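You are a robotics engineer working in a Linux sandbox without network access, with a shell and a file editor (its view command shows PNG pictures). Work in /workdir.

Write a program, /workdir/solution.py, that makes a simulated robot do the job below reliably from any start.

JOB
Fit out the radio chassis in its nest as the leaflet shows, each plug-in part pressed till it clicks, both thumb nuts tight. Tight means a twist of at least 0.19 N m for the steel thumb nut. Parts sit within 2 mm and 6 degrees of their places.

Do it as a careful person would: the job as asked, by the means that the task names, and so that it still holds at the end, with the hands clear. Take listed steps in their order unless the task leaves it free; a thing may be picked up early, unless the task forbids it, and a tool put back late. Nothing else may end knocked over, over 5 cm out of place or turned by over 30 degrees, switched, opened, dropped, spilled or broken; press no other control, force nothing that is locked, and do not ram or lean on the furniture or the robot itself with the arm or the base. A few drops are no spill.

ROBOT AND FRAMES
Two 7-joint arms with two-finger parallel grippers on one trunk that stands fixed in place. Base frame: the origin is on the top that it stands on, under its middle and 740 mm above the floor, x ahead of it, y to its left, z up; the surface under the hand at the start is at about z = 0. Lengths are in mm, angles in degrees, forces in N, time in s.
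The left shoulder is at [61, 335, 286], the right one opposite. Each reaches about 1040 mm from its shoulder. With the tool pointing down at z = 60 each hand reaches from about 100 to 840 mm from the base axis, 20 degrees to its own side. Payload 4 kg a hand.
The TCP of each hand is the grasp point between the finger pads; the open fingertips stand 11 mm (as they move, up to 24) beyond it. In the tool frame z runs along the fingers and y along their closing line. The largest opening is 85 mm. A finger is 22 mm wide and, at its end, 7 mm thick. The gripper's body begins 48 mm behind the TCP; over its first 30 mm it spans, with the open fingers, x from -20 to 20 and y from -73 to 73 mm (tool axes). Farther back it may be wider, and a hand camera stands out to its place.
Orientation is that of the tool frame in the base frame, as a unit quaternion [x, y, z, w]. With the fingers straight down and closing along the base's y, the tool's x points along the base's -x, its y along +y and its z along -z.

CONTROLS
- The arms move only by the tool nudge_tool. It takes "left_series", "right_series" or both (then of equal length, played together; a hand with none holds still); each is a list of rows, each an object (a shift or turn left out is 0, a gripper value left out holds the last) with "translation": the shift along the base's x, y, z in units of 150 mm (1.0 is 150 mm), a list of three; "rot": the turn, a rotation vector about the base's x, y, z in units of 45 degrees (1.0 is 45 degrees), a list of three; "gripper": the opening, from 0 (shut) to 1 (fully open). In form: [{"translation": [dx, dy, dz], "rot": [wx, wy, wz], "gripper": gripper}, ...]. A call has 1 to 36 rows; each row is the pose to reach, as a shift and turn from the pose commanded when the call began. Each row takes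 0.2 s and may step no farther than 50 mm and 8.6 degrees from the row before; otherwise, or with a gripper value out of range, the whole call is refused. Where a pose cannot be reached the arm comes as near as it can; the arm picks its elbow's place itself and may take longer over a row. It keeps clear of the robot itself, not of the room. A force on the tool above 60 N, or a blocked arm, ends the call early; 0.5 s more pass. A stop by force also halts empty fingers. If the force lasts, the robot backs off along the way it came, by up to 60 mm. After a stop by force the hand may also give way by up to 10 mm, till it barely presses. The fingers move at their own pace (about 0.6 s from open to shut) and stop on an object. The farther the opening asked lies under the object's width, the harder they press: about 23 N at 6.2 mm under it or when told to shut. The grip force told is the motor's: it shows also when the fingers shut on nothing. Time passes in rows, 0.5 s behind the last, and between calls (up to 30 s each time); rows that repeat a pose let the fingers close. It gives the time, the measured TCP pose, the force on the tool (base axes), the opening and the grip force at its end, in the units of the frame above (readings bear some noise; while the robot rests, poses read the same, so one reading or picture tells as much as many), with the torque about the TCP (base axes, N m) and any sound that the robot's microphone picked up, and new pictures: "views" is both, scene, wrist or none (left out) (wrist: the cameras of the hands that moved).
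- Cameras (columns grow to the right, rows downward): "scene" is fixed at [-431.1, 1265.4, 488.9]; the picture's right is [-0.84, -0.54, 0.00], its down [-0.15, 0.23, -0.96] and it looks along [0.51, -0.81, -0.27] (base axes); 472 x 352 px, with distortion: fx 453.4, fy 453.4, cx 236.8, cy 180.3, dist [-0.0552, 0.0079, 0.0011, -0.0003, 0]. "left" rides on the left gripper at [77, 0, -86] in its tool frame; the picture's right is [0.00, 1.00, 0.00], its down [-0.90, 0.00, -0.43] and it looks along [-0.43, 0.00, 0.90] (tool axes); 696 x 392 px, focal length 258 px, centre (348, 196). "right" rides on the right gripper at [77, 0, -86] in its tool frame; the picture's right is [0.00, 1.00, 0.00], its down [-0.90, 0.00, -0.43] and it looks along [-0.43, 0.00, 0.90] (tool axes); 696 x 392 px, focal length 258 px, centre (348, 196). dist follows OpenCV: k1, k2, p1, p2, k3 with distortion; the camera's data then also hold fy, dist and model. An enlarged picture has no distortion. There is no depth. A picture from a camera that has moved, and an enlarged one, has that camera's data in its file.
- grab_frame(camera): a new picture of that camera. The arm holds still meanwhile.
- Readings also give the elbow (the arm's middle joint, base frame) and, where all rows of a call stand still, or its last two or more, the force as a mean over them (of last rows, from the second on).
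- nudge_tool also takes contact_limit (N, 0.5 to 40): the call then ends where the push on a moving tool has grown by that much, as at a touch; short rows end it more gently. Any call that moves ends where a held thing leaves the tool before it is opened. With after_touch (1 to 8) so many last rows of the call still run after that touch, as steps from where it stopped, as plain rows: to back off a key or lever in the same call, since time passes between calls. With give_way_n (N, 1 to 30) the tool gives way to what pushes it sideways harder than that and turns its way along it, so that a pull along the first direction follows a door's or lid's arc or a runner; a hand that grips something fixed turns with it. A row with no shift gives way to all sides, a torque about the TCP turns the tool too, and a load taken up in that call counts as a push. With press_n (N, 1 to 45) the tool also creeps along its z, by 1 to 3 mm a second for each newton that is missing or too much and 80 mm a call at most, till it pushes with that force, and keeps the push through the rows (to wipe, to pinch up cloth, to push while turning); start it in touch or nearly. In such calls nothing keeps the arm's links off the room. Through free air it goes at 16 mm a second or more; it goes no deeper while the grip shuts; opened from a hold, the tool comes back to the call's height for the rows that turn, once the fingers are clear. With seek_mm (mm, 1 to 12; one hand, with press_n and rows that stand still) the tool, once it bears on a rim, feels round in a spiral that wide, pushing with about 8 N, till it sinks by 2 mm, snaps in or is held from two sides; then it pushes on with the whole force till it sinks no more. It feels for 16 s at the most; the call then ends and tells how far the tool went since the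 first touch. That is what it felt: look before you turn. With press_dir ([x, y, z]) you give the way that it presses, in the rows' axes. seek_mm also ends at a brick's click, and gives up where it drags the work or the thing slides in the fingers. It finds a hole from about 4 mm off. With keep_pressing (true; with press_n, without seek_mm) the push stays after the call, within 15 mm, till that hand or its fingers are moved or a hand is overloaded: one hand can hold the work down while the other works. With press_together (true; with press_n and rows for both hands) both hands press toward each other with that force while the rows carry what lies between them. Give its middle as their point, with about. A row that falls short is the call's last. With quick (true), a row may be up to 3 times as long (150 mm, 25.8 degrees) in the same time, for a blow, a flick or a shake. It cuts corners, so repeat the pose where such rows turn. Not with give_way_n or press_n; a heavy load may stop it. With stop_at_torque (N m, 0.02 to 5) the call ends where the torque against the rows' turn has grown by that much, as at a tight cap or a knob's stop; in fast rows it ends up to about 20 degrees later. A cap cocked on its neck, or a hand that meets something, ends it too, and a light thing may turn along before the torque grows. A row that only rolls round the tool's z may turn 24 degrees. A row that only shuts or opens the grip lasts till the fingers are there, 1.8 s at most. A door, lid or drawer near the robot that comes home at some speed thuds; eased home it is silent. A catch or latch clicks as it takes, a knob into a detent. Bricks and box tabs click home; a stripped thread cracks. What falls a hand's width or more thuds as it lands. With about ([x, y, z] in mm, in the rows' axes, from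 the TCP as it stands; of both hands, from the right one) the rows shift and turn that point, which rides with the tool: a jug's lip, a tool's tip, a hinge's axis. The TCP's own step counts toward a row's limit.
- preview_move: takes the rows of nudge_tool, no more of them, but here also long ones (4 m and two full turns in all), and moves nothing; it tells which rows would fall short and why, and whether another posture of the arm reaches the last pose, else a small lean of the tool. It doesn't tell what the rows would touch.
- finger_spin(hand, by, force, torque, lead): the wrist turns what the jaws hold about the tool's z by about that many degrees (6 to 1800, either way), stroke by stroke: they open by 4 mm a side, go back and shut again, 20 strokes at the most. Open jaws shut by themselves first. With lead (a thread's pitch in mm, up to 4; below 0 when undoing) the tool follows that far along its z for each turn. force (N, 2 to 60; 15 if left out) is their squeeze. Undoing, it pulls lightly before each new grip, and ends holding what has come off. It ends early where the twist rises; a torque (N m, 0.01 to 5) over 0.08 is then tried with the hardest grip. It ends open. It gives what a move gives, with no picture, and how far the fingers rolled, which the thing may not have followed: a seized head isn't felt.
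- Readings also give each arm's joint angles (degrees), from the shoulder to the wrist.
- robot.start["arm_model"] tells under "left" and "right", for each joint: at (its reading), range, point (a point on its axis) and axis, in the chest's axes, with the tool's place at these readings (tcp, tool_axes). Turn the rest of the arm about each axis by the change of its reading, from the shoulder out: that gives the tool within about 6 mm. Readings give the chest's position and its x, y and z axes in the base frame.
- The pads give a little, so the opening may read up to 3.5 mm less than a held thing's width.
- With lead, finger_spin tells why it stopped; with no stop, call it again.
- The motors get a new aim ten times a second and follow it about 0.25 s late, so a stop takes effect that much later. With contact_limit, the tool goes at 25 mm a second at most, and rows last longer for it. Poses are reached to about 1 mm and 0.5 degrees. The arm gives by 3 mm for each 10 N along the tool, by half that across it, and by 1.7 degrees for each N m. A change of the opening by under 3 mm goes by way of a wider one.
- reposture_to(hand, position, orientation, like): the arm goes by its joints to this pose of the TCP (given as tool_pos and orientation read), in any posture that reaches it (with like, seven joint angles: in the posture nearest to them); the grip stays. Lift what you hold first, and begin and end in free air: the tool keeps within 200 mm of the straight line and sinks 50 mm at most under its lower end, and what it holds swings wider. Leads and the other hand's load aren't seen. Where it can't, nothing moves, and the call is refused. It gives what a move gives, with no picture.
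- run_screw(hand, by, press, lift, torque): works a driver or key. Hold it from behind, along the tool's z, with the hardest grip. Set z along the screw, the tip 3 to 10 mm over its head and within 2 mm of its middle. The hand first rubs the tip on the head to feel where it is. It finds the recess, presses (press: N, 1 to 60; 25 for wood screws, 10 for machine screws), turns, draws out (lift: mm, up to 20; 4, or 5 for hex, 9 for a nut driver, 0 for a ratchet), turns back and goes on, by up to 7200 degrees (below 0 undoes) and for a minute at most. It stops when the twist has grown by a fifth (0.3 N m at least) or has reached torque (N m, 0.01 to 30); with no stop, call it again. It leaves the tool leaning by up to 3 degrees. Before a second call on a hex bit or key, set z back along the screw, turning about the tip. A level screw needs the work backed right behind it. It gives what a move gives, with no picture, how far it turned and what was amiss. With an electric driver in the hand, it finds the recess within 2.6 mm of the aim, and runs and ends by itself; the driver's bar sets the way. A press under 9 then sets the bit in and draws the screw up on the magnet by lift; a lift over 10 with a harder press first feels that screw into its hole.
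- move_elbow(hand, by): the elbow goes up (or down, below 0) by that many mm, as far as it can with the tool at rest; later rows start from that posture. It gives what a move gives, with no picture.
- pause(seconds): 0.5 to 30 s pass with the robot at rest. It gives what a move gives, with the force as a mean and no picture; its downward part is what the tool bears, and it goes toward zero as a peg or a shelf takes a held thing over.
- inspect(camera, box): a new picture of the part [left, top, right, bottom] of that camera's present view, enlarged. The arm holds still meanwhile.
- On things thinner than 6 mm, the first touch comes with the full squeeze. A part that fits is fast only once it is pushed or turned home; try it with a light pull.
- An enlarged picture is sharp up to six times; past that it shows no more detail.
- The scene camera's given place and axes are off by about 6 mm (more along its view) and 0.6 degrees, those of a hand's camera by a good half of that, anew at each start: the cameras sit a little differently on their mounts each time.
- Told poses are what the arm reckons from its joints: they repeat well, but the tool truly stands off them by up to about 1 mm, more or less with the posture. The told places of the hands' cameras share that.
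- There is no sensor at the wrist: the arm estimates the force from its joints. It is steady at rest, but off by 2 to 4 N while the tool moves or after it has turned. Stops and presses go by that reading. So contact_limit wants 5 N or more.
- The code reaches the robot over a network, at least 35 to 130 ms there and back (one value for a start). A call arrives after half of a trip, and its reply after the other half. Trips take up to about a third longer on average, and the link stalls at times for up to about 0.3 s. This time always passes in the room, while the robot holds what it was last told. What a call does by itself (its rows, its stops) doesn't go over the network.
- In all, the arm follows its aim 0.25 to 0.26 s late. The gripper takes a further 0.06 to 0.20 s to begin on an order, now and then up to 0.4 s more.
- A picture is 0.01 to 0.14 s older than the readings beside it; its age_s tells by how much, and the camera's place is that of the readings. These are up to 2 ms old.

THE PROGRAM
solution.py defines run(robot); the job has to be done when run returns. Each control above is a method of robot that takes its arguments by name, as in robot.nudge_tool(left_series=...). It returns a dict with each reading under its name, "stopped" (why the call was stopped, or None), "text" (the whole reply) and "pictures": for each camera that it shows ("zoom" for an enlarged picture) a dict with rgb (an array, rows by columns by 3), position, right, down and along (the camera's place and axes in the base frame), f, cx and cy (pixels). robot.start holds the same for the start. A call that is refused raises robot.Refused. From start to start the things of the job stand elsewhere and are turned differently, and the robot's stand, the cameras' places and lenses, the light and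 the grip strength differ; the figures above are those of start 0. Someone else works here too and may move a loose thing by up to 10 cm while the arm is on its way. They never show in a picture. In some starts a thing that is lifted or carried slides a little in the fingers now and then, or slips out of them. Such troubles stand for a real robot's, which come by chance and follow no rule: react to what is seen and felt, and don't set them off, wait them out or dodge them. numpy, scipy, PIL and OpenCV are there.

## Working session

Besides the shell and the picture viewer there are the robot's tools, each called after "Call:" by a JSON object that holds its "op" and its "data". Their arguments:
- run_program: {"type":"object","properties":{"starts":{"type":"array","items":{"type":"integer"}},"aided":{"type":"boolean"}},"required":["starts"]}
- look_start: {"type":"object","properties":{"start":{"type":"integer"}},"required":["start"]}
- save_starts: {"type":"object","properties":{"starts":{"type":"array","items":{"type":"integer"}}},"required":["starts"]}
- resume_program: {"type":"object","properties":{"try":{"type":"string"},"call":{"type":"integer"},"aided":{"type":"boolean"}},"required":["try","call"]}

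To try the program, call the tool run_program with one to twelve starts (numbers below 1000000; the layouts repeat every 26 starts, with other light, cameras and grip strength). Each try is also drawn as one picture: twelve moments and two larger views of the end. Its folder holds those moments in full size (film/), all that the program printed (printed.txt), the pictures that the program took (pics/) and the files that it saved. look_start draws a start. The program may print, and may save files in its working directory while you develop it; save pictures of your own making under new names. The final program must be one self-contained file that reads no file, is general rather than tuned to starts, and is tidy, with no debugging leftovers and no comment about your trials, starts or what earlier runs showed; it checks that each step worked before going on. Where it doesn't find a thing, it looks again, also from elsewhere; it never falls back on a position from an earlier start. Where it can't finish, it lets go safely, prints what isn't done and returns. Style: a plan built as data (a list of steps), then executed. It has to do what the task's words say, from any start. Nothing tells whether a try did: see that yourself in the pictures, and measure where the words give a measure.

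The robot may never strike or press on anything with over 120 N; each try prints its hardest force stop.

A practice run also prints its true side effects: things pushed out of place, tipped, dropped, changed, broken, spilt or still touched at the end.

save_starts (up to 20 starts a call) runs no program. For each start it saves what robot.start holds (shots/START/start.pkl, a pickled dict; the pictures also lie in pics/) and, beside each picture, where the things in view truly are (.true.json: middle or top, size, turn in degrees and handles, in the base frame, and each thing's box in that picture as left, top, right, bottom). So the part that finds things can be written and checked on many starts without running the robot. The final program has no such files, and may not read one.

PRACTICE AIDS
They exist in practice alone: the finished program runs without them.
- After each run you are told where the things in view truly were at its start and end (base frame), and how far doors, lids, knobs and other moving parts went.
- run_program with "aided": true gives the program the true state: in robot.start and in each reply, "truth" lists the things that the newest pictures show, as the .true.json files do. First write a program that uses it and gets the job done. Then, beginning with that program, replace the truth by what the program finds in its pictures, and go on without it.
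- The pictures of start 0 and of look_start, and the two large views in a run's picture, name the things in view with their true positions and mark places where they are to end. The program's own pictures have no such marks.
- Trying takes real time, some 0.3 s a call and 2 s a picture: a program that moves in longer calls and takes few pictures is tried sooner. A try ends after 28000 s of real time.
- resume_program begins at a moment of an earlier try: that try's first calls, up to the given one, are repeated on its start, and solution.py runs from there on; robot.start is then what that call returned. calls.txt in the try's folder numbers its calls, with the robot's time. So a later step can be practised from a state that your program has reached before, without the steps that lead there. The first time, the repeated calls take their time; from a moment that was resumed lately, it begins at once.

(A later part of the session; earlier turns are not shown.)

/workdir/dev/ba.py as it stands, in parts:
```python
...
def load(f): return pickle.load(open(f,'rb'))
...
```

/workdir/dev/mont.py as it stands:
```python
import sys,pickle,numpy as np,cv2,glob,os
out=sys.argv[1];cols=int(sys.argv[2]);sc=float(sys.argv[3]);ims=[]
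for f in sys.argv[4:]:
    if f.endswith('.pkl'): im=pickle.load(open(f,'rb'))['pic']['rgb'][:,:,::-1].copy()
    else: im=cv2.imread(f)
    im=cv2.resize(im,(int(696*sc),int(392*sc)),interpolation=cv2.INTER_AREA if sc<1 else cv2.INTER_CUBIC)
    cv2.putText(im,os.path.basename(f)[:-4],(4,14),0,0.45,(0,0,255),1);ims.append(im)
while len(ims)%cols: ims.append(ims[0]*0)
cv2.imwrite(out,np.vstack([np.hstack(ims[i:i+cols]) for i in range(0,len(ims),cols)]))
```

View /workdir/pics/m.png

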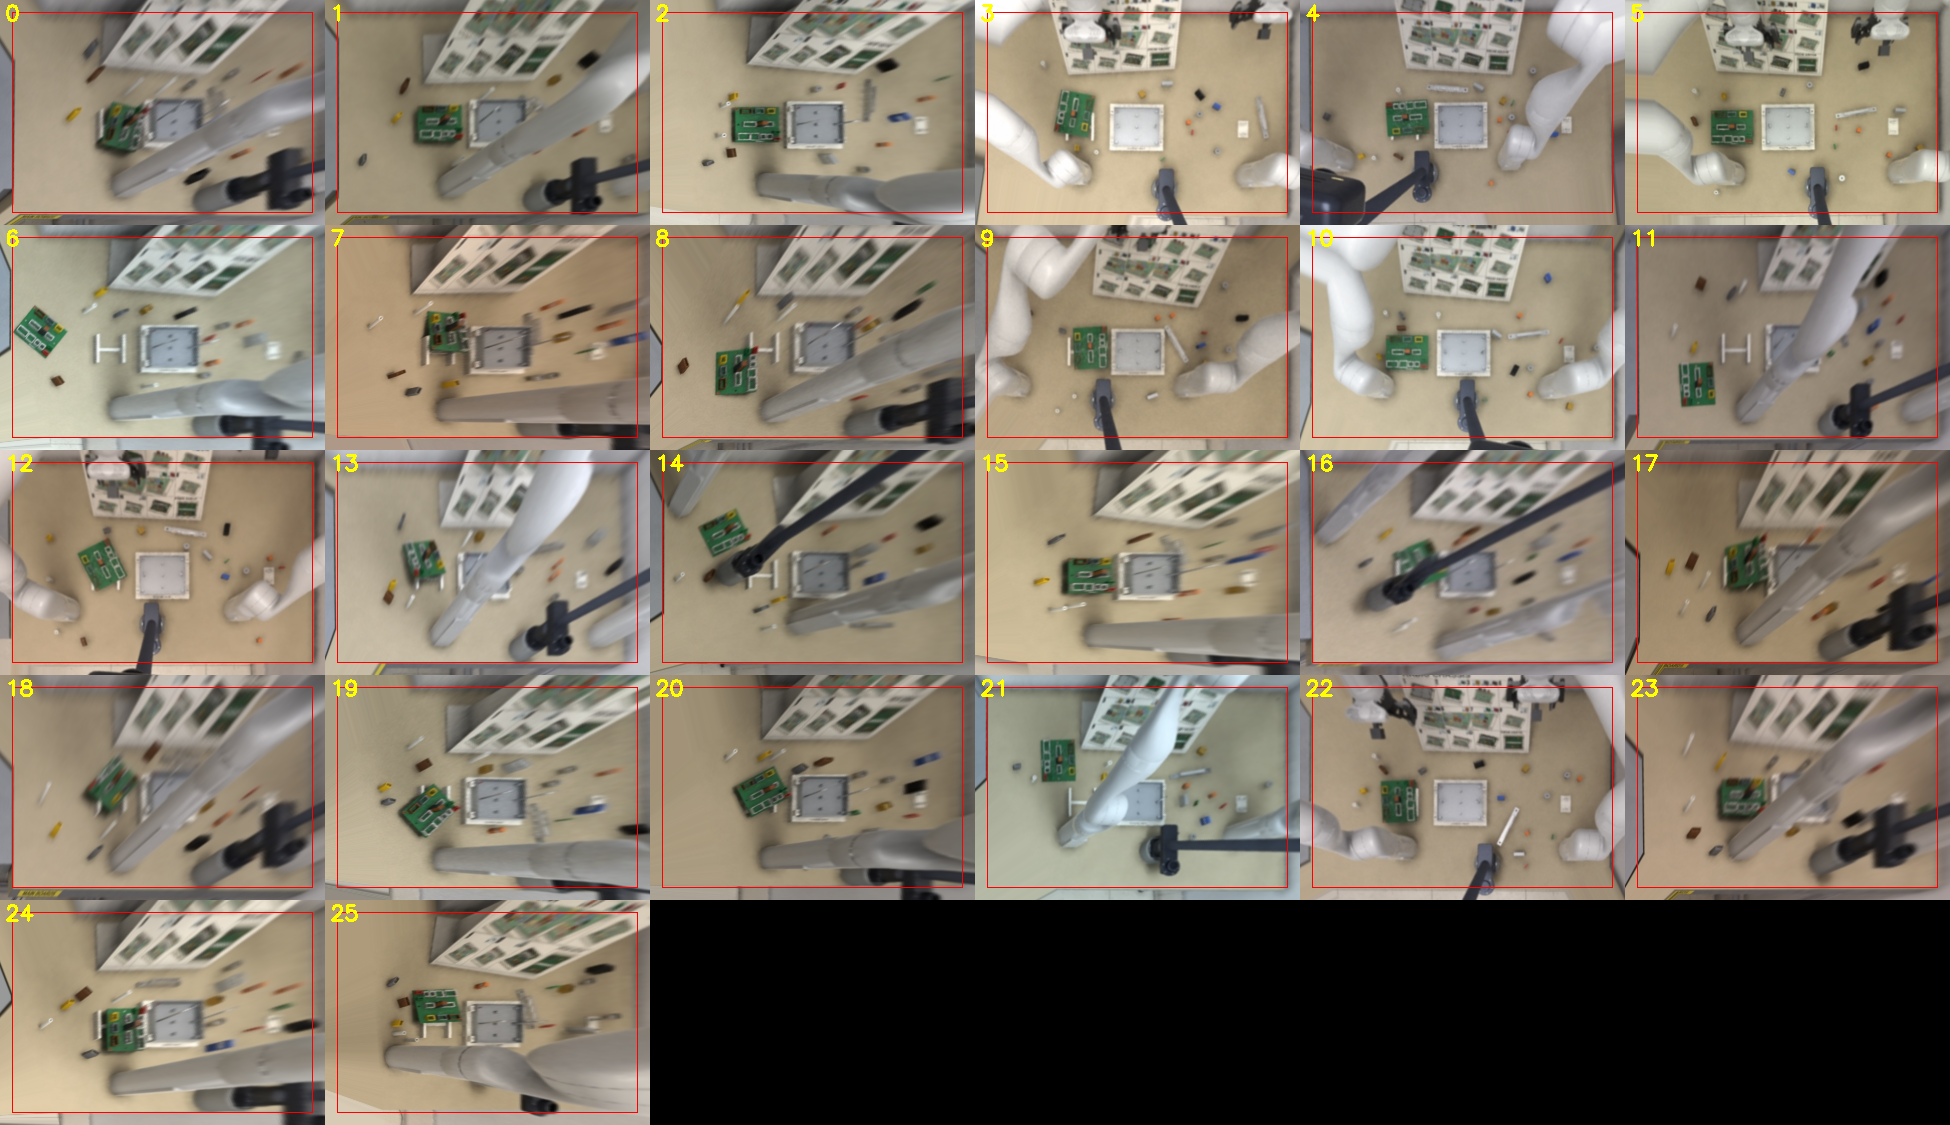

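```bash
cd /workdir; python3 - <<'E'
import pickle,json,numpy as np
B=pickle.load(open('dev/benches.pkl','rb'))
for s in range(26):
    for t in json.load(open(f'shots/{s}/pics/000_scene.true.json'))['things']:
        p=(np.linalg.inv(B[s])@np.r_[t['centre'],1])[:3]
        if np.hypot(p[0]+60,p[1]+425)<60: print(s,t['name'],p.round(),t['yaw'])
E
python3 dev/mont.py pics/m.png 2 1.2 runs/006_start1/g1_full.pkl runs/006_start1/g0.6_full.pkl runs/006_start1/g0.3_full.pkl runs/006_start1/g0_full.pkl runs/006_start1/g0.3_z.pkl runs/006_start1/g0.15_z.pkl
```

```text
12 orange relay [  -2. -420.   11.] -156.0
24 black heat sink [ -75. -479.   13.] 63.0
```

View /workdir/pics/m.png

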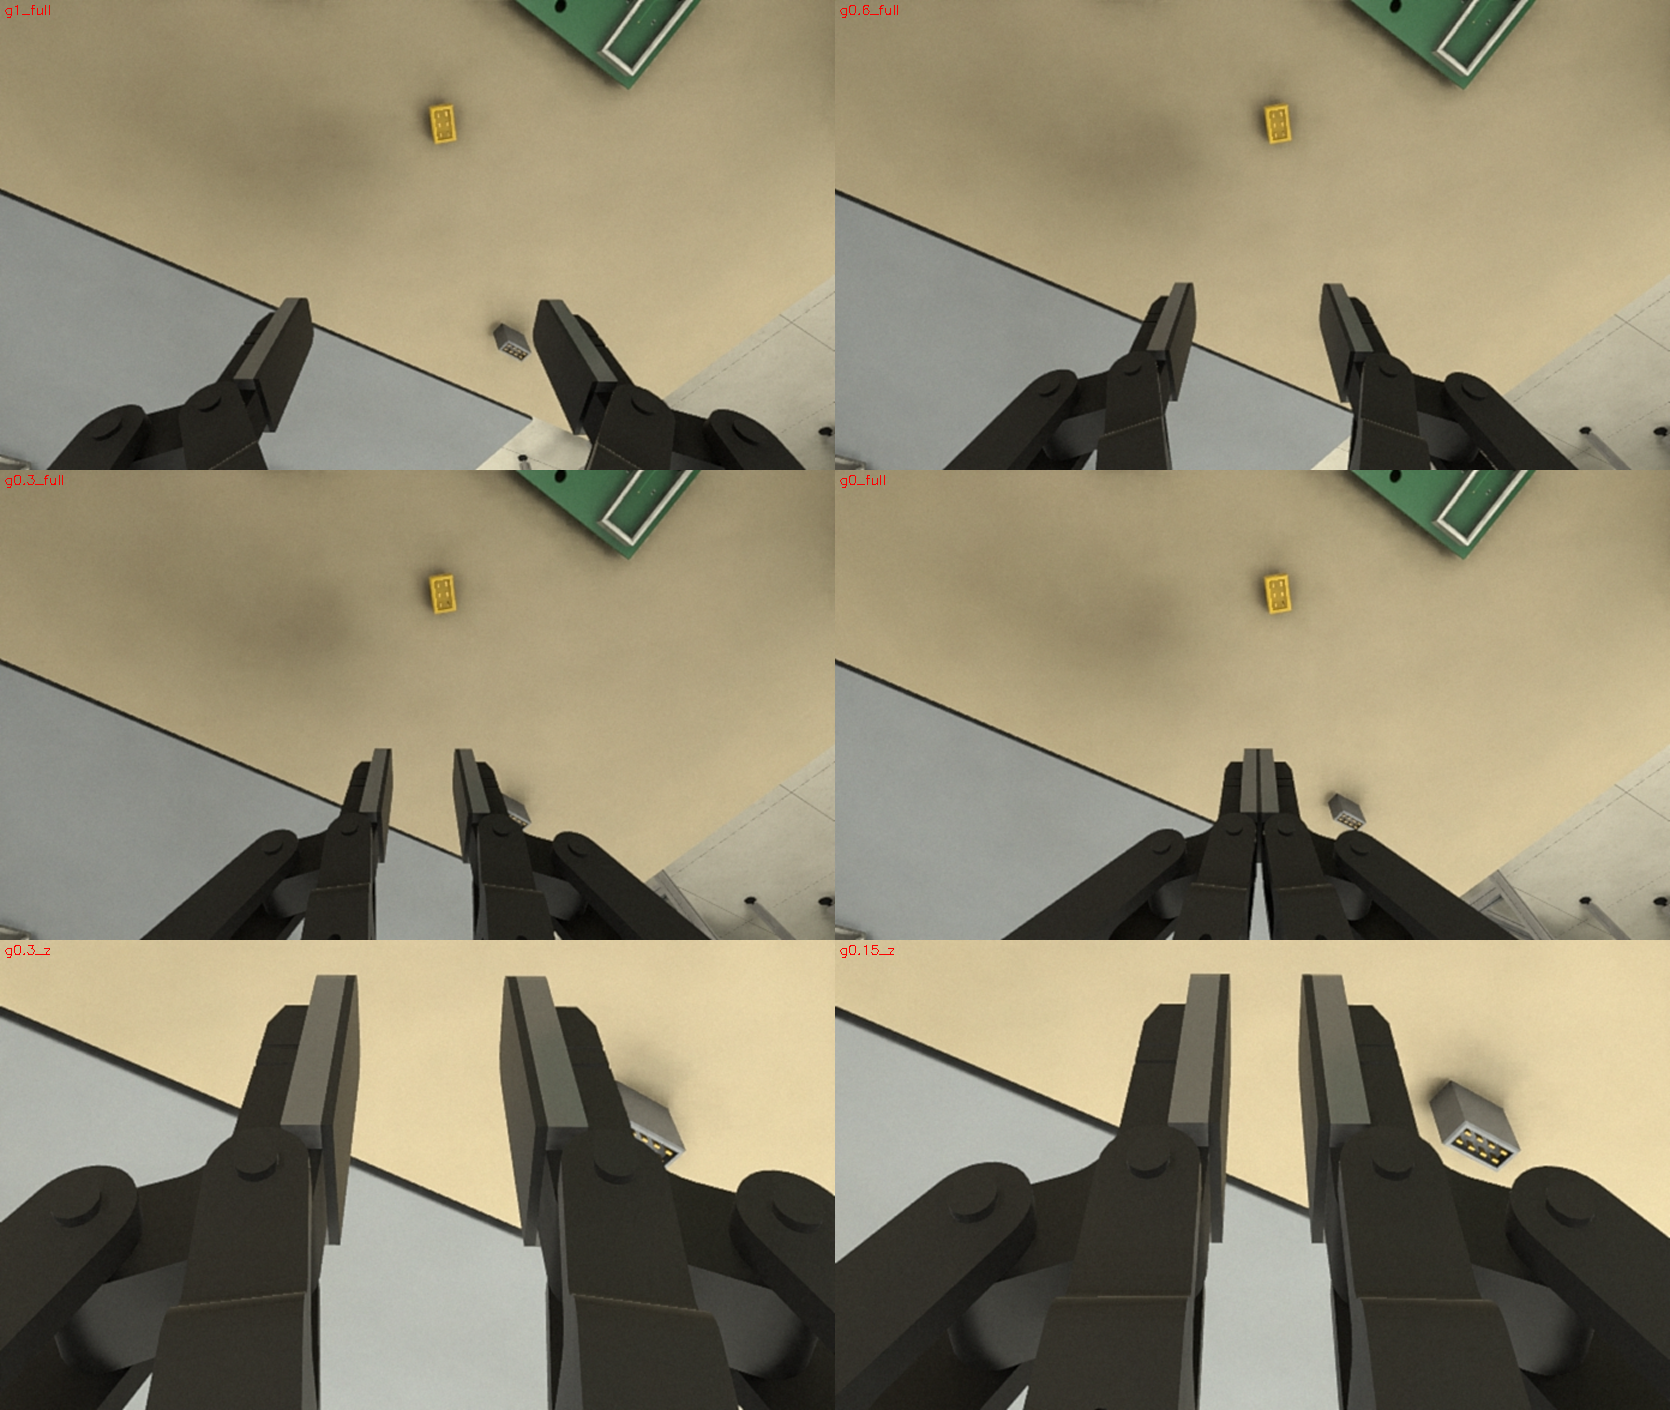

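```bash
cd /workdir; ls; ls src dev; cat src/a_head.py; cat src/b_shape.py
```

```text
dev
lst.py
lst2.py
pics
runs
shots
solution.py
src
start0
dev:
ba.py
ba_board.py
ba_ch.py
base0.py
bench.py
benches.pkl
board_fit.pkl
ch_fit.pkl
e1.py
e2.py
e3.py
mast.py
mont.py
ortho.py
rect.py
tmask.py

src:
a_head.py
b_shape.py
"""Fit out the radio chassis: board, plug-in parts, spacers, bridge and thumb nuts.

Lengths are in mm, angles in degrees, forces in N. A pose is a 4 x 4 matrix in the base frame.
"""
import itertools
from dataclasses import dataclass, field

import cv2
import numpy as np
from scipy.optimize import least_squares
from scipy.spatial.transform import Rotation


class Trouble(Exception):
    """An action did not give what it should have."""


# ---------------------------------------------------------------- poses

def unit(v):
    return np.asarray(v, float) / np.linalg.norm(v)


def wrap(angle):
    return (angle + 180.0) % 360.0 - 180.0


def pose_of(shift=(0, 0, 0), turn=(0, 0, 0)):
    """The pose with that shift and rotation vector."""
    pose = np.eye(4)
    pose[:3, :3] = cv2.Rodrigues(np.radians(np.asarray(turn, float)))[0]
    pose[:3, 3] = shift
    return pose


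def at(x=0.0, y=0.0, z=0.0, yaw=0.0):
    return pose_of((x, y, z), (0, 0, yaw))


def turn_of(pose):
    return Rotation.from_matrix(pose[:3, :3]).as_rotvec(degrees=True)


def yaw_of(pose):
    return np.degrees(np.arctan2(pose[1, 0], pose[0, 0]))


def tilt_of(pose):
    """The angle between a pose's z and the vertical, up or down."""
    return np.degrees(np.arccos(min(1.0, abs(pose[2, 2]))))


def inverse(pose):
    return np.linalg.inv(pose)


def apply(pose, points):
    return np.asarray(points, float) @ pose[:3, :3].T + pose[:3, 3]


def shifted(pose, by):
    """The pose moved along the base's axes."""
    return pose_of(by) @ pose


def gap(a, b):
    """The distance and the angle between two poses."""
    return np.linalg.norm(a[:3, 3] - b[:3, 3]), np.linalg.norm(turn_of(inverse(a) @ b))


def between(a, b, share):
    pose = pose_of(turn=share * turn_of(b @ inverse(a))) @ a
    pose[:3, 3] = a[:3, 3] + share * (b[:3, 3] - a[:3, 3])
    return pose


def corners(low, high):
    return np.array(list(itertools.product(*zip(low, high))), float)


X, Y, Z = np.eye(3)
DOWN = pose_of(turn=(0, 180, 0))


# ---------------------------------------------------------------- shapes and their fit to pictures

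class Shape:
    """A rigid thing as points on its edges, and boxes that hide what lies behind them.

    Each point has a tangent, the normals of the two faces that meet there, a sign (1: the first
    face is the lighter in red, -1: the darker, 0: either) and a flag for smooth sides, which show
    only as an outline.
    """

    def __init__(self, step):
        self.step = step
        self.rows = np.zeros((0, 14))
        self.boxes = np.zeros((0, 2, 3))

    def line(self, a, b, face, other, sign=0, smooth=False):
        a, b = np.asarray(a, float), np.asarray(b, float)
        count = max(1, round(np.linalg.norm(b - a) / self.step))
        points = a + np.outer((np.arange(count) + 0.5) / count, b - a)
        rest = np.tile(np.r_[unit(b - a), face, other, sign, smooth], (count, 1))
        self.rows = np.vstack([self.rows, np.hstack([points, rest])])
        return self

    def rect(self, x, y, length, width, z, sign=0, face=Z, outward=1):
        for out, half, along, reach in ((X, length / 2, Y, width / 2), (Y, width / 2, X, length / 2)):
            for side in (1, -1):
                middle = np.array([x, y, z]) + side * half * out
                self.line(middle - reach * along, middle + reach * along, face, outward * side * out, sign)
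        return self

    def circle(self, x, y, diameter, z, sign=0, face=Z, outward=1):
        count = max(12, round(np.pi * diameter / self.step))
        for angle in np.arange(count) * 2 * np.pi / count:
            out = np.array([np.cos(angle), np.sin(angle), 0])
            point, along = np.array([x, y, z]) + out * diameter / 2, np.cross(Z, out) * 0.01
            self.line(point - along, point + along, face, outward * out, sign)
        return self

    def block(self, x, y, length, width, low, high):
        box = [[x - length / 2, y - width / 2, low], [x + length / 2, y + width / 2, high]]
        self.boxes = np.concatenate([self.boxes, [box]])
        return self

    def box(self, x, y, length, width, low, high):
        self.rect(x, y, length, width, high).rect(x, y, length, width, low, face=-Z)
        for i, j in itertools.product((1, -1), repeat=2):
            px, py = x + i * length / 2, y + j * width / 2
            self.line((px, py, low), (px, py, high), i * X, j * Y)
        return self.block(x, y, length, width, low, high)

    def cylinder(self, x, y, diameter, low, high):
        self.circle(x, y, diameter, high).circle(x, y, diameter, low, face=-Z)
        for angle in np.arange(36) * 10.0:
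            px, py, _ = apply(at(x, y, 0, angle), X * diameter / 2)
            self.line((px, py, low), (px, py, high), at(yaw=angle - 5)[:3, 0], at(yaw=angle + 5)[:3, 0], smooth=True)
        return self.block(x, y, 0.7 * diameter, 0.7 * diameter, low, high)

    def joined(self, other, pose, edges=True):
        """This shape with another one added; the pose turns it by right angles at most."""
        both = Shape(self.step)
        rows = other.rows[:None if edges else 0].copy()
        rows[:, :3] = apply(pose, rows[:, :3])
        rows[:, 3:12] = (rows[:, 3:12].reshape(-1, 3) @ pose[:3, :3].T).reshape(-1, 9)
        both.rows = np.vstack([self.rows, rows])
        both.boxes = np.concatenate([self.boxes, np.sort(apply(pose, other.boxes), axis=1)])
        return both

    def seen_from(self, eye):
        """The rows that show from a point given in the shape's own frame."""
        sight = eye - self.rows[:, :3]
        facing = np.stack([(sight * self.rows[:, k:k + 3]).sum(1) > 0 for k in (6, 9)])
        shown = np.where(self.rows[:, 13] > 0, facing[0] != facing[1], facing.any(0))
        rows, sight = self.rows[shown], sight[shown]
        if not len(self.boxes):
            return rows
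        inner = self.boxes + [[0.15], [-0.15]]
        cuts = (inner[None] - rows[:, None, None, :3]) / (sight + 1e-9)[:, None, None]
        enter, leave = cuts.min(2).max(2), cuts.max(2).min(2)
        return rows[~((leave > np.maximum(enter, 0)) & (enter < 1)).any(1)]


class View:
    """A picture with its camera; `hidden` marks the pixels that are of no use."""

    def __init__(self, picture, mount=None):
        self.rgb = np.asarray(picture["rgb"], np.float32)
        self.told = np.eye(4)
        self.told[:3] = np.array([picture[k] for k in ("right", "down", "along", "position")]).T
        self.told[:3, :3] = Rotation.from_matrix(self.told[:3, :3]).as_matrix()
        self.pose = self.told if mount is None else self.told @ mount
        self.f = picture["f"]
        self.middle = np.array([picture["cx"], picture["cy"]]) - 0.5
        self.hidden = np.zeros(self.rgb.shape[:2], np.uint8)
        self.soft = cv2.GaussianBlur(self.rgb, (0, 0), 0.8)
        self.fields = {}

    @property
    def eye(self):
        return self.pose[:3, 3]

    def project(self, points, camera=None):
        local = apply(inverse(self.pose if camera is None else camera), points)
        return self.middle + self.f * local[..., :2] / np.maximum(local[..., 2:], 1.0)

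    def on_plane(self, pixels, z):
        """Where the rays of some pixels meet the level z."""
        flat = (np.asarray(pixels, float) - self.middle) / self.f
        rays = np.concatenate([flat, np.ones(flat.shape[:-1] + (1,))], -1) @ self.pose[:3, :3].T
        return self.eye + rays * (z - self.eye[2]) / np.minimum(rays[..., 2:], -1e-3)

    def scale(self, point):
        """Pixels per mm at a point."""
        return self.f / max(20.0, (point - self.eye) @ self.pose[:3, 2])

    def shows(self, pixels, margin=0):
        height, width = self.hidden.shape
        u, v = np.rint(pixels[..., 0]).astype(int), np.rint(pixels[..., 1]).astype(int)
        inside = (u >= margin) & (u < width - margin) & (v >= margin) & (v < height - margin)
        return inside & (self.hidden[v.clip(0, height - 1), u.clip(0, width - 1)] == 0)

    def hide(self, points, margin=2.0):
        """Marks the outline of some points as of no use."""
        points = np.asarray(points, float)
        points = points[apply(inverse(self.pose), points)[:, 2] > 10]
        if len(points) >= 3:
            hull = cv2.convexHull(self.project(points).clip(-2e4, 2e4).astype(np.int32))
            cv2.fillConvexPoly(self.hidden, hull, 1)
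            cv2.polylines(self.hidden, [hull], True, 1, 1 + min(80, int(2 * margin * self.scale(points.mean(0)))))

    def colours(self, pixels):
        pixels = np.asarray(pixels, np.float32)
        flat = pixels.reshape(len(pixels), -1, 2)
        return cv2.remap(self.soft, flat, None, cv2.INTER_LINEAR,
                         borderMode=cv2.BORDER_REPLICATE).reshape(pixels.shape[:-1] + (3,))

    def outline(self, shape, pose):
        """The rows of a shape that face the camera, their pixels and their outward normals there."""
        rows = shape.seen_from(apply(inverse(pose), self.eye))
        pixels = self.project(apply(pose, rows[:, :3]))
        along = self.project(apply(pose, rows[:, :3] + 0.1 * rows[:, 3:6])) - pixels
        out = self.project(apply(pose, rows[:, :3] + 0.1 * rows[:, 9:12])) - pixels
        normals = along[:, ::-1] * [1, -1] / (np.linalg.norm(along, axis=1, keepdims=True) + 1e-9)
        return rows, pixels, normals * np.where((normals * out).sum(1) < 0, -1, 1)[:, None]

    def match(self, shape, pose, reach):
        """For a shape's edge points: the best step in colour within reach (mm) across each."""
        rows, pixels, normals = self.outline(shape, pose)
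        keep = self.shows(pixels, 3)
        rows, pixels, normals = rows[keep], pixels[keep], normals[keep]
        if not len(rows):
            return np.zeros((0, 3)), normals, np.zeros(0), np.zeros(0)
        spread = max(1.2, reach * self.scale(apply(pose, rows[:, :3].mean(0))) / 2)
        offsets = np.arange(-int(2 * spread) - 3, int(2 * spread) + 4)
        across = pixels[:, None] + offsets[None, :, None] * normals[:, None]
        aside = normals[:, None, ::-1] * [1.5, -1.5]
        profile = (self.colours(across) + self.colours(across + aside) + self.colours(across - aside)) / 3
        steps = profile[:, :-2] - profile[:, 2:]
        sign = rows[:, 12:13]
        strength = np.where(sign == 0, np.linalg.norm(steps @ CONTRAST, axis=2), np.maximum(0, sign * steps[..., 0]))
        before, here, after = strength[:, :-2], strength[:, 1:-1], strength[:, 2:]
        peaks = np.where((here >= before) & (here > after) & (here > 4.0), here, 0)
        best = (np.sqrt(peaks) * np.exp(-0.5 * (offsets[2:-2] / spread) ** 2)).argmax(1)
        pick = np.arange(len(rows)), best
        fine = 0.5 * (before[pick] - after[pick]) / np.minimum(before[pick] - 2 * here[pick] + after[pick], -1e-6)
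        found = (pixels * normals).sum(1) + offsets[2:-2][best] + fine.clip(-1, 1)
        return rows[:, :3], normals, found, np.minimum(1.0, peaks[pick] / 12.0)


CONTRAST = np.array([[0.33, 0.34, 0.33], [0.9, -0.9, 0.0], [0.45, 0.45, -0.9]]).T
```

```bash
cd /workdir; cat dev/base0.py; cat dev/ba.py; cat dev/bench.py; cat dev/tmask.py; cat lst.py
```

```text
import numpy as np, cv2, pickle, time
from scipy.spatial.transform import Rotation as Rot
DOWN=np.array([[-1.,0,0],[0,1,0],[0,0,-1]])
def Rz(a): return Rot.from_euler('z',a,degrees=True).as_matrix()
def Ry(a): return Rot.from_euler('y',a,degrees=True).as_matrix()
def Rx(a): return Rot.from_euler('x',a,degrees=True).as_matrix()
class H:
    def __init__(s,robot):
        s.r=robot; s.last=robot.start; s.n=0; s.shots=[]
    def pose(s,h):
        return np.array(s.last[h+'_tool_pos']),Rot.from_quat(s.last[h+'_orientation']).as_matrix()
    def move(s,h,p=None,R=None,g=None,step=40,**k):
        p0,R0=s.pose(h)
        p=p0 if p is None else np.array(p,float); R=R0 if R is None else R
        w=Rot.from_matrix(R@R0.T).as_rotvec(degrees=True)
        n=int(max(1,np.ceil(np.linalg.norm(p-p0)/step),np.ceil(np.linalg.norm(w)/8)))
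        rows=[]
        for i in range(1,n+1):
            r={'translation':list((p-p0)*i/n/150),'rot':list(w*i/n/45)}
            if g is not None: r['gripper']=g
            rows.append(r)
        rows+= [rows[-1]]*(3 if g is not None else 1)
        s.last=s.r.nudge_tool(**{h+'_series':rows[:36]},**k)
        print(h,'->',np.round(p,1),'got',s.last[h+'_tool_pos'],s.last[h+'_joint angles'],'F',s.last[h+'_contact_force'],'w',s.last[h+'_grip_width'],s.last['stopped'])
        return s.last
    def snap(s,cam,box=None,name=None):
        r=s.r.inspect(camera=cam,box=box) if box else s.r.grab_frame(camera=cam)
        p=r['pictures']['zoom' if box else cam]
        s.n+=1
        pickle.dump({'pic':p,'last':{k:v for k,v in s.last.items() if k!='pictures'},'truth':r.get('truth')},open(f'{name or s.n}.pkl','wb'))
        print('snap',s.n,name,p['rgb'].shape,p['f'],p['cx'],p['cy'])
        return p
SGN={'left':np.array([-1,1,1,1,1,1,1.]),'right':np.array([1,1,-1,1,-1,1,-1.])}
SH={'left':np.array([60,330,285.]),'right':np.array([60,-330,285.])}
L1,L2,L3=420.8,314.3,309.5
def wrap(a): return (a+180)%360-180
def ik(hand,p,R,psi=0):
    S=SH[hand];W=np.array(p)-L3*R[:,2];d=np.linalg.norm(W-S);u=(W-S)/d
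    a=(L1*L1-L2*L2+d*d)/(2*d);r=np.sqrt(L1*L1-a*a)
    up=np.array([0,0,1.])-u*u[2];up/=np.linalg.norm(up);side=np.cross(up,u)
    n=up*np.cos(np.radians(psi))+side*np.sin(np.radians(psi))
    E=S+a*u+r*n;z=(E-S)/L1;y=np.cross(n,u);R3=np.stack([np.cross(y,z),y,z],1)
    q4=np.degrees(np.arccos(z@(W-E)/L2))
    q123=Rot.from_matrix(R3).as_euler('ZYZ',degrees=True)
    if abs(q123[2])>90: q123=np.array([q123[0]+180,-q123[1],q123[2]+180])
    q567=Rot.from_matrix((R3@Ry(q4)).T@R@Rz(180)).as_euler('ZYZ',degrees=True)
    return wrap(np.r_[q123,q4,q567])*SGN[hand]
def repo(s,hand,p,R,psi=0):
    q=ik(hand,p,R,psi);t0=s.last['t']
    try: s.last=s.r.reposture_to(hand=hand,position=[float(v) for v in p],orientation=[float(v) for v in Rot.from_matrix(R).as_quat()],like=[float(v) for v in q])
    except s.r.Refused as e:
        print('REFUSED',p,np.round(q),e);return
    print(hand,'repo',np.round(p,1),np.round(q),'got',s.last[hand+'_tool_pos'],s.last[hand+'_joint angles'],'dt',round(s.last['t']-t0,1),s.last['stopped'])
H.repo=repo
def proj(p,X):
    d=np.array(X)-p['position']; z=d@p['along']
    return p['cx']+p['f']*(d@p['right'])/z,p['cy']+p['f']*(d@p['down'])/z,z
def zoom_on(s,hand,P,name=None):
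    p,R=s.pose(hand)
    cam=dict(position=p+R@[77,0,-86.5],right=R@[0,1,0],down=R@[-.902,0,-.432],along=R@[-.432,0,.902],f=257.7,cx=348,cy=196)
    u,v,_=proj(cam,P)
    box=[max(0,u.min()),max(0,v.min()),min(696,u.max()),min(392,v.max())]
    return s.snap(hand,[float(b) for b in box],name)
H.zoom_on=zoom_on
def rect(c,a,b,z=10): return np.array([[c[0]+i*a,c[1]+j*b,z] for i in(-1,1) for j in(-1,1)])
import sys,pickle,glob
sys.path.insert(0,'/workdir/dev')
exec(open('/workdir/src/a_head.py').read()+open('/workdir/src/b_shape.py').read())
np.set_printoptions(precision=2,suppress=True,linewidth=160)
def load(f): return pickle.load(open(f,'rb'))
def draw(view,shape,pose,sc=2,im=None,col=(255,0,255)):
    if im is None: im=cv2.resize(view.rgb[:,:,::-1].astype(np.uint8),None,fx=sc,fy=sc,interpolation=cv2.INTER_CUBIC)
    rows,px,n=view.outline(shape,pose)
    for p in px[view.shows(px)]: cv2.circle(im,tuple(np.rint((p+.5)*sc-.5).astype(int)),1,col,-1)
    return im
def hide_fingers(v):
    d=(v.soft.max(2)<75).astype(np.uint8)
    n,l=cv2.connectedComponents(d)
    full=(np.mgrid[:392,:696][0]-v.middle[1])/v.f*257.7+196
    for i in range(1,n):
        m=l==i
        if (full[m]>235).all() and m.sum()>300: v.hidden|=cv2.dilate(cv2.morphologyEx(m.astype(np.uint8),cv2.MORPH_CLOSE,np.ones((61,61))),np.ones((9,9)))
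def adjust(build,par,free,views,pose,mount,reaches,view_sig=0.15):
    """bundle: model params, pose, mount, small per-station offsets"""
    names=list(free)
    st=sorted({v.station for v in views});off=np.zeros((len(st),3))
    for reach in reaches:
        sh=build(par)
        # derivative of rows by params
        D=[]
        for k in names:
            q=dict(par);q[k]+=1e-3;s2=build(q)
            D.append((s2.rows[:,:3]-sh.rows[:,:3])/1e-3 if len(s2.rows)==len(sh.rows) else None)
            if D[-1] is None:
                q[k]-=2e-3;D[-1]=-(build(q).rows[:,:3]-sh.rows[:,:3])/1e-3
        D=np.array(D).reshape(len(names),len(sh.rows),3)
        idx={tuple(np.round(p,6)):i for i,p in enumerate(sh.rows[:,:3])}
        M=[]
        for v in views:
            v.pose=shifted(v.told,off[st.index(v.station)])@mount
            P,n,t,w=v.match(sh,pose,reach)
            ii=np.array([idx[tuple(np.round(p,6))] for p in P],int)
            M.append((v,P,n,t,w,D[:,ii]))
        def res(x):
            ps=pose@pose_of(x[:3],x[3:6]);mt=mount@pose_of(x[6:9],x[9:12]);o=x[12:12+3*len(st)].reshape(-1,3)+off;dp=x[12+3*len(st):]
            r=[(o/view_sig).ravel()*3,dp*0.3]
            for v,P,n,t,w,Dv in M:
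                if len(P): r.append(w*((v.project(apply(ps,P+np.tensordot(dp,Dv,1)),shifted(v.told,o[st.index(v.station)])@mt)*n).sum(1)-t)/max(.5,reach*v.scale(pose[:3,3])/4))
            return np.concatenate(r)
        s=least_squares(res,np.zeros(12+3*len(st)+len(names)),loss='cauchy',max_nfev=8,x_scale=1.0)
        x=s.x;pose=pose@pose_of(x[:3],x[3:6]);mount=mount@pose_of(x[6:9],x[9:12]);off=off+x[12:12+3*len(st)].reshape(-1,3)
        for k,d in zip(names,x[12+3*len(st):]): par[k]+=d
        print(reach,'med',np.median(abs(s.fun)),len(s.fun),'pose',pose[:3,3],turn_of(pose),'mount',mount[:3,3],turn_of(mount),'off',off.std(0),flush=True)
    for v in views: v.pose=shifted(v.told,off[st.index(v.station)])@mount
    return par,pose,mount
from tmask import *
import json
def fit_bench(views,size=(800,1200)):
    g=np.arange(-1100,1101,10.);G=np.stack(np.meshgrid(g,g,indexing='ij'),-1);G=np.concatenate([G+[250,0],0*G[...,:1]],-1)
    yes=np.zeros(G.shape[:2],bool);seen=yes.copy()
    for v in views:
        px=v.project(G);ok=v.shows(px)&((G-v.eye)@v.pose[:3,2]>50)
        u=np.rint(px[ok]).astype(int);seen|=ok;yes[ok]|=v.mask[u[:,1],u[:,0]]
    yes=cv2.morphologyEx(yes.astype(np.uint8),cv2.MORPH_OPEN,np.ones((3,3)))
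    E=np.where(yes,1,np.where(seen,-.5,0)).astype('f4')
    best=(-1e9,)
    for yaw in np.arange(-80,80.1,.5):
        M=cv2.getRotationMatrix2D((110,110),-yaw,1)
        s=cv2.boxFilter(cv2.warpAffine(E,M,E.shape),-1,(size[1]//10+1,size[0]//10+1),normalize=False,borderType=cv2.BORDER_CONSTANT)
        i,j=np.unravel_index(s.argmax(),s.shape)
        if s[i,j]>best[0]: best=(s[i,j],yaw,g[i],g[j])
    return at(250,0,0,best[1])@at(best[2],best[3]),yes
def mk(p):
    v=View(undist(p));v.bench=bench_colour(v,lambda P:(P[:,0]>0)&(P[:,0]<560)&(abs(P[:,1])<620));d=tint(v.soft)-v.bench
    v.mask=(np.hypot(d[...,0]*1.5,d[...,1])<0.075)&(abs(d[...,2])<.5);return v
if __name__=='__main__':
  ims=[];out={}
  for s in range(26):
    st=load(f'/workdir/shots/{s}/start.pkl');views=[mk(p) for p in st['pictures'].values()]
    B,yes=fit_bench(views);out[s]=B
    n,l,stt,_=cv2.connectedComponentsWithStats(yes);pts=np.argwhere(np.isin(l,np.where(stt[:,4]>400)[0][1:]))*10.-1100+[250,0]
    loc=apply(inverse(B),np.c_[pts,0*pts[:,0]])
    T=json.load(open(f'/workdir/shots/{s}/pics/000_scene.true.json'))['things']
    lf=[(apply(inverse(B),t['centre']).round(),t['yaw']-yaw_of(B)) for t in T if t['name']=='leaflet']
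    pp=np.array([apply(inverse(B),t['centre']) for t in T if t['name']!='leaflet'])
    print(s,B[:2,3],round(yaw_of(B),1),np.percentile(loc[:,:2],[.1,99.9],axis=0).T.ravel().round(),lf,'parts',pp.min(0)[:2].round(),pp.max(0)[:2].round(),'bases',apply(inverse(B),[[60,330,0],[60,-330,0]])[:,:2].round().ravel())
    yy,xx=np.meshgrid(np.arange(650,-650,-4.),np.arange(450,-450,-4.));W=apply(B,np.stack([xx,yy,0*xx],-1))
    im=views[0].colours(views[0].project(W))[...,::-1].astype(np.uint8).copy();cv2.rectangle(im,(12,12),(312,212),(0,0,255),1);cv2.putText(im,str(s),(5,20),0,.7,(0,255,255),2);ims.append(im)
  pickle.dump(out,open('benches.pkl','wb'))
  while len(ims)%6: ims.append(ims[0]*0)
  cv2.imwrite('/workdir/pics/m.png',np.vstack([np.hstack(ims[i:i+6]) for i in range(0,len(ims),6)]))
from ba import *
def undist(p):
    if 'dist' not in p: return p
    K=np.array([[p['f'],0,p['cx']-.5],[0,p['fy'],p['cy']-.5],[0,0,1]])
    return dict(p,rgb=cv2.undistort(p['rgb'],K,p['dist']))
def tint(rgb):
    l=np.log(rgb+8.0)
    return np.stack([l[...,0]-l[...,1],l[...,2]-l[...,1],l.mean(-1)],-1)
def bench_colour(v,region):
    h,w=v.hidden.shape
    g=np.stack(np.meshgrid(np.arange(0,w,3),np.arange(0,h,3)),-1).reshape(-1,2)
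    P=v.on_plane(g,0);t=tint(v.soft[g[:,1],g[:,0]])[region(P)]
    t=t[(t[:,2]>4.2)]
    # mode
    best=max(t[::max(1,len(t)//200)],key=lambda c:(np.linalg.norm(t[:,:2]-c[:2],axis=1)<.04).sum()*(1 if -0.55<c[1]<-0.1 and -0.08<c[0]<0.3 else 0.01))
    return np.median(t[np.linalg.norm(t[:,:2]-best[:2],axis=1)<.05],0)
if __name__=='__main__':
    ims=[]
    for s in list(range(30))+[52,53]:
        st=load(f'/workdir/shots/{s}/start.pkl');row=[];out=[]
        for c in('scene','left','right'):
            v=View(undist(st['pictures'][c]))
            b=bench_colour(v,lambda P:(P[:,0]>0)&(P[:,0]<560)&(abs(P[:,1])<620));out.append(b)
            d=tint(v.soft)-b
            m=(np.hypot(d[...,0]*1.5,d[...,1])<0.075)&(abs(d[...,2])<.5)
            im=v.rgb[:,:,::-1].astype(np.uint8).copy();im[m]=im[m]*.5+[0,0,120]
            row.append(cv2.resize(im,(236 if c=='scene' else 312,176)))
        print(s,*out)
        ims.append(np.hstack(row))
    cv2.imwrite('/workdir/pics/m.png',np.vstack([np.hstack(ims[i:i+2]) for i in range(0,20,2)]))
import json,sys,pickle
for s in map(int,sys.argv[1:]):
    d=json.load(open(f'shots/{s}/pics/000_scene.true.json'))
    st=pickle.load(open(f'shots/{s}/start.pkl','rb'))
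    print('==',s,st['left_tool_pos'],st['right_tool_pos'],st['chest position'],st['pictures']['scene']['position'],st['pictures']['left']['f'],st['pictures']['right']['f'], [k for k in d if k not in('things','time_s')])
    for t in d['things']:
        print('  ',t['name'],t['centre'],t['size'],t['yaw'],{k:v for k,v in t.items() if k not in('name','centre','size','yaw','tilt','foot_top_z','box')} or '')
```

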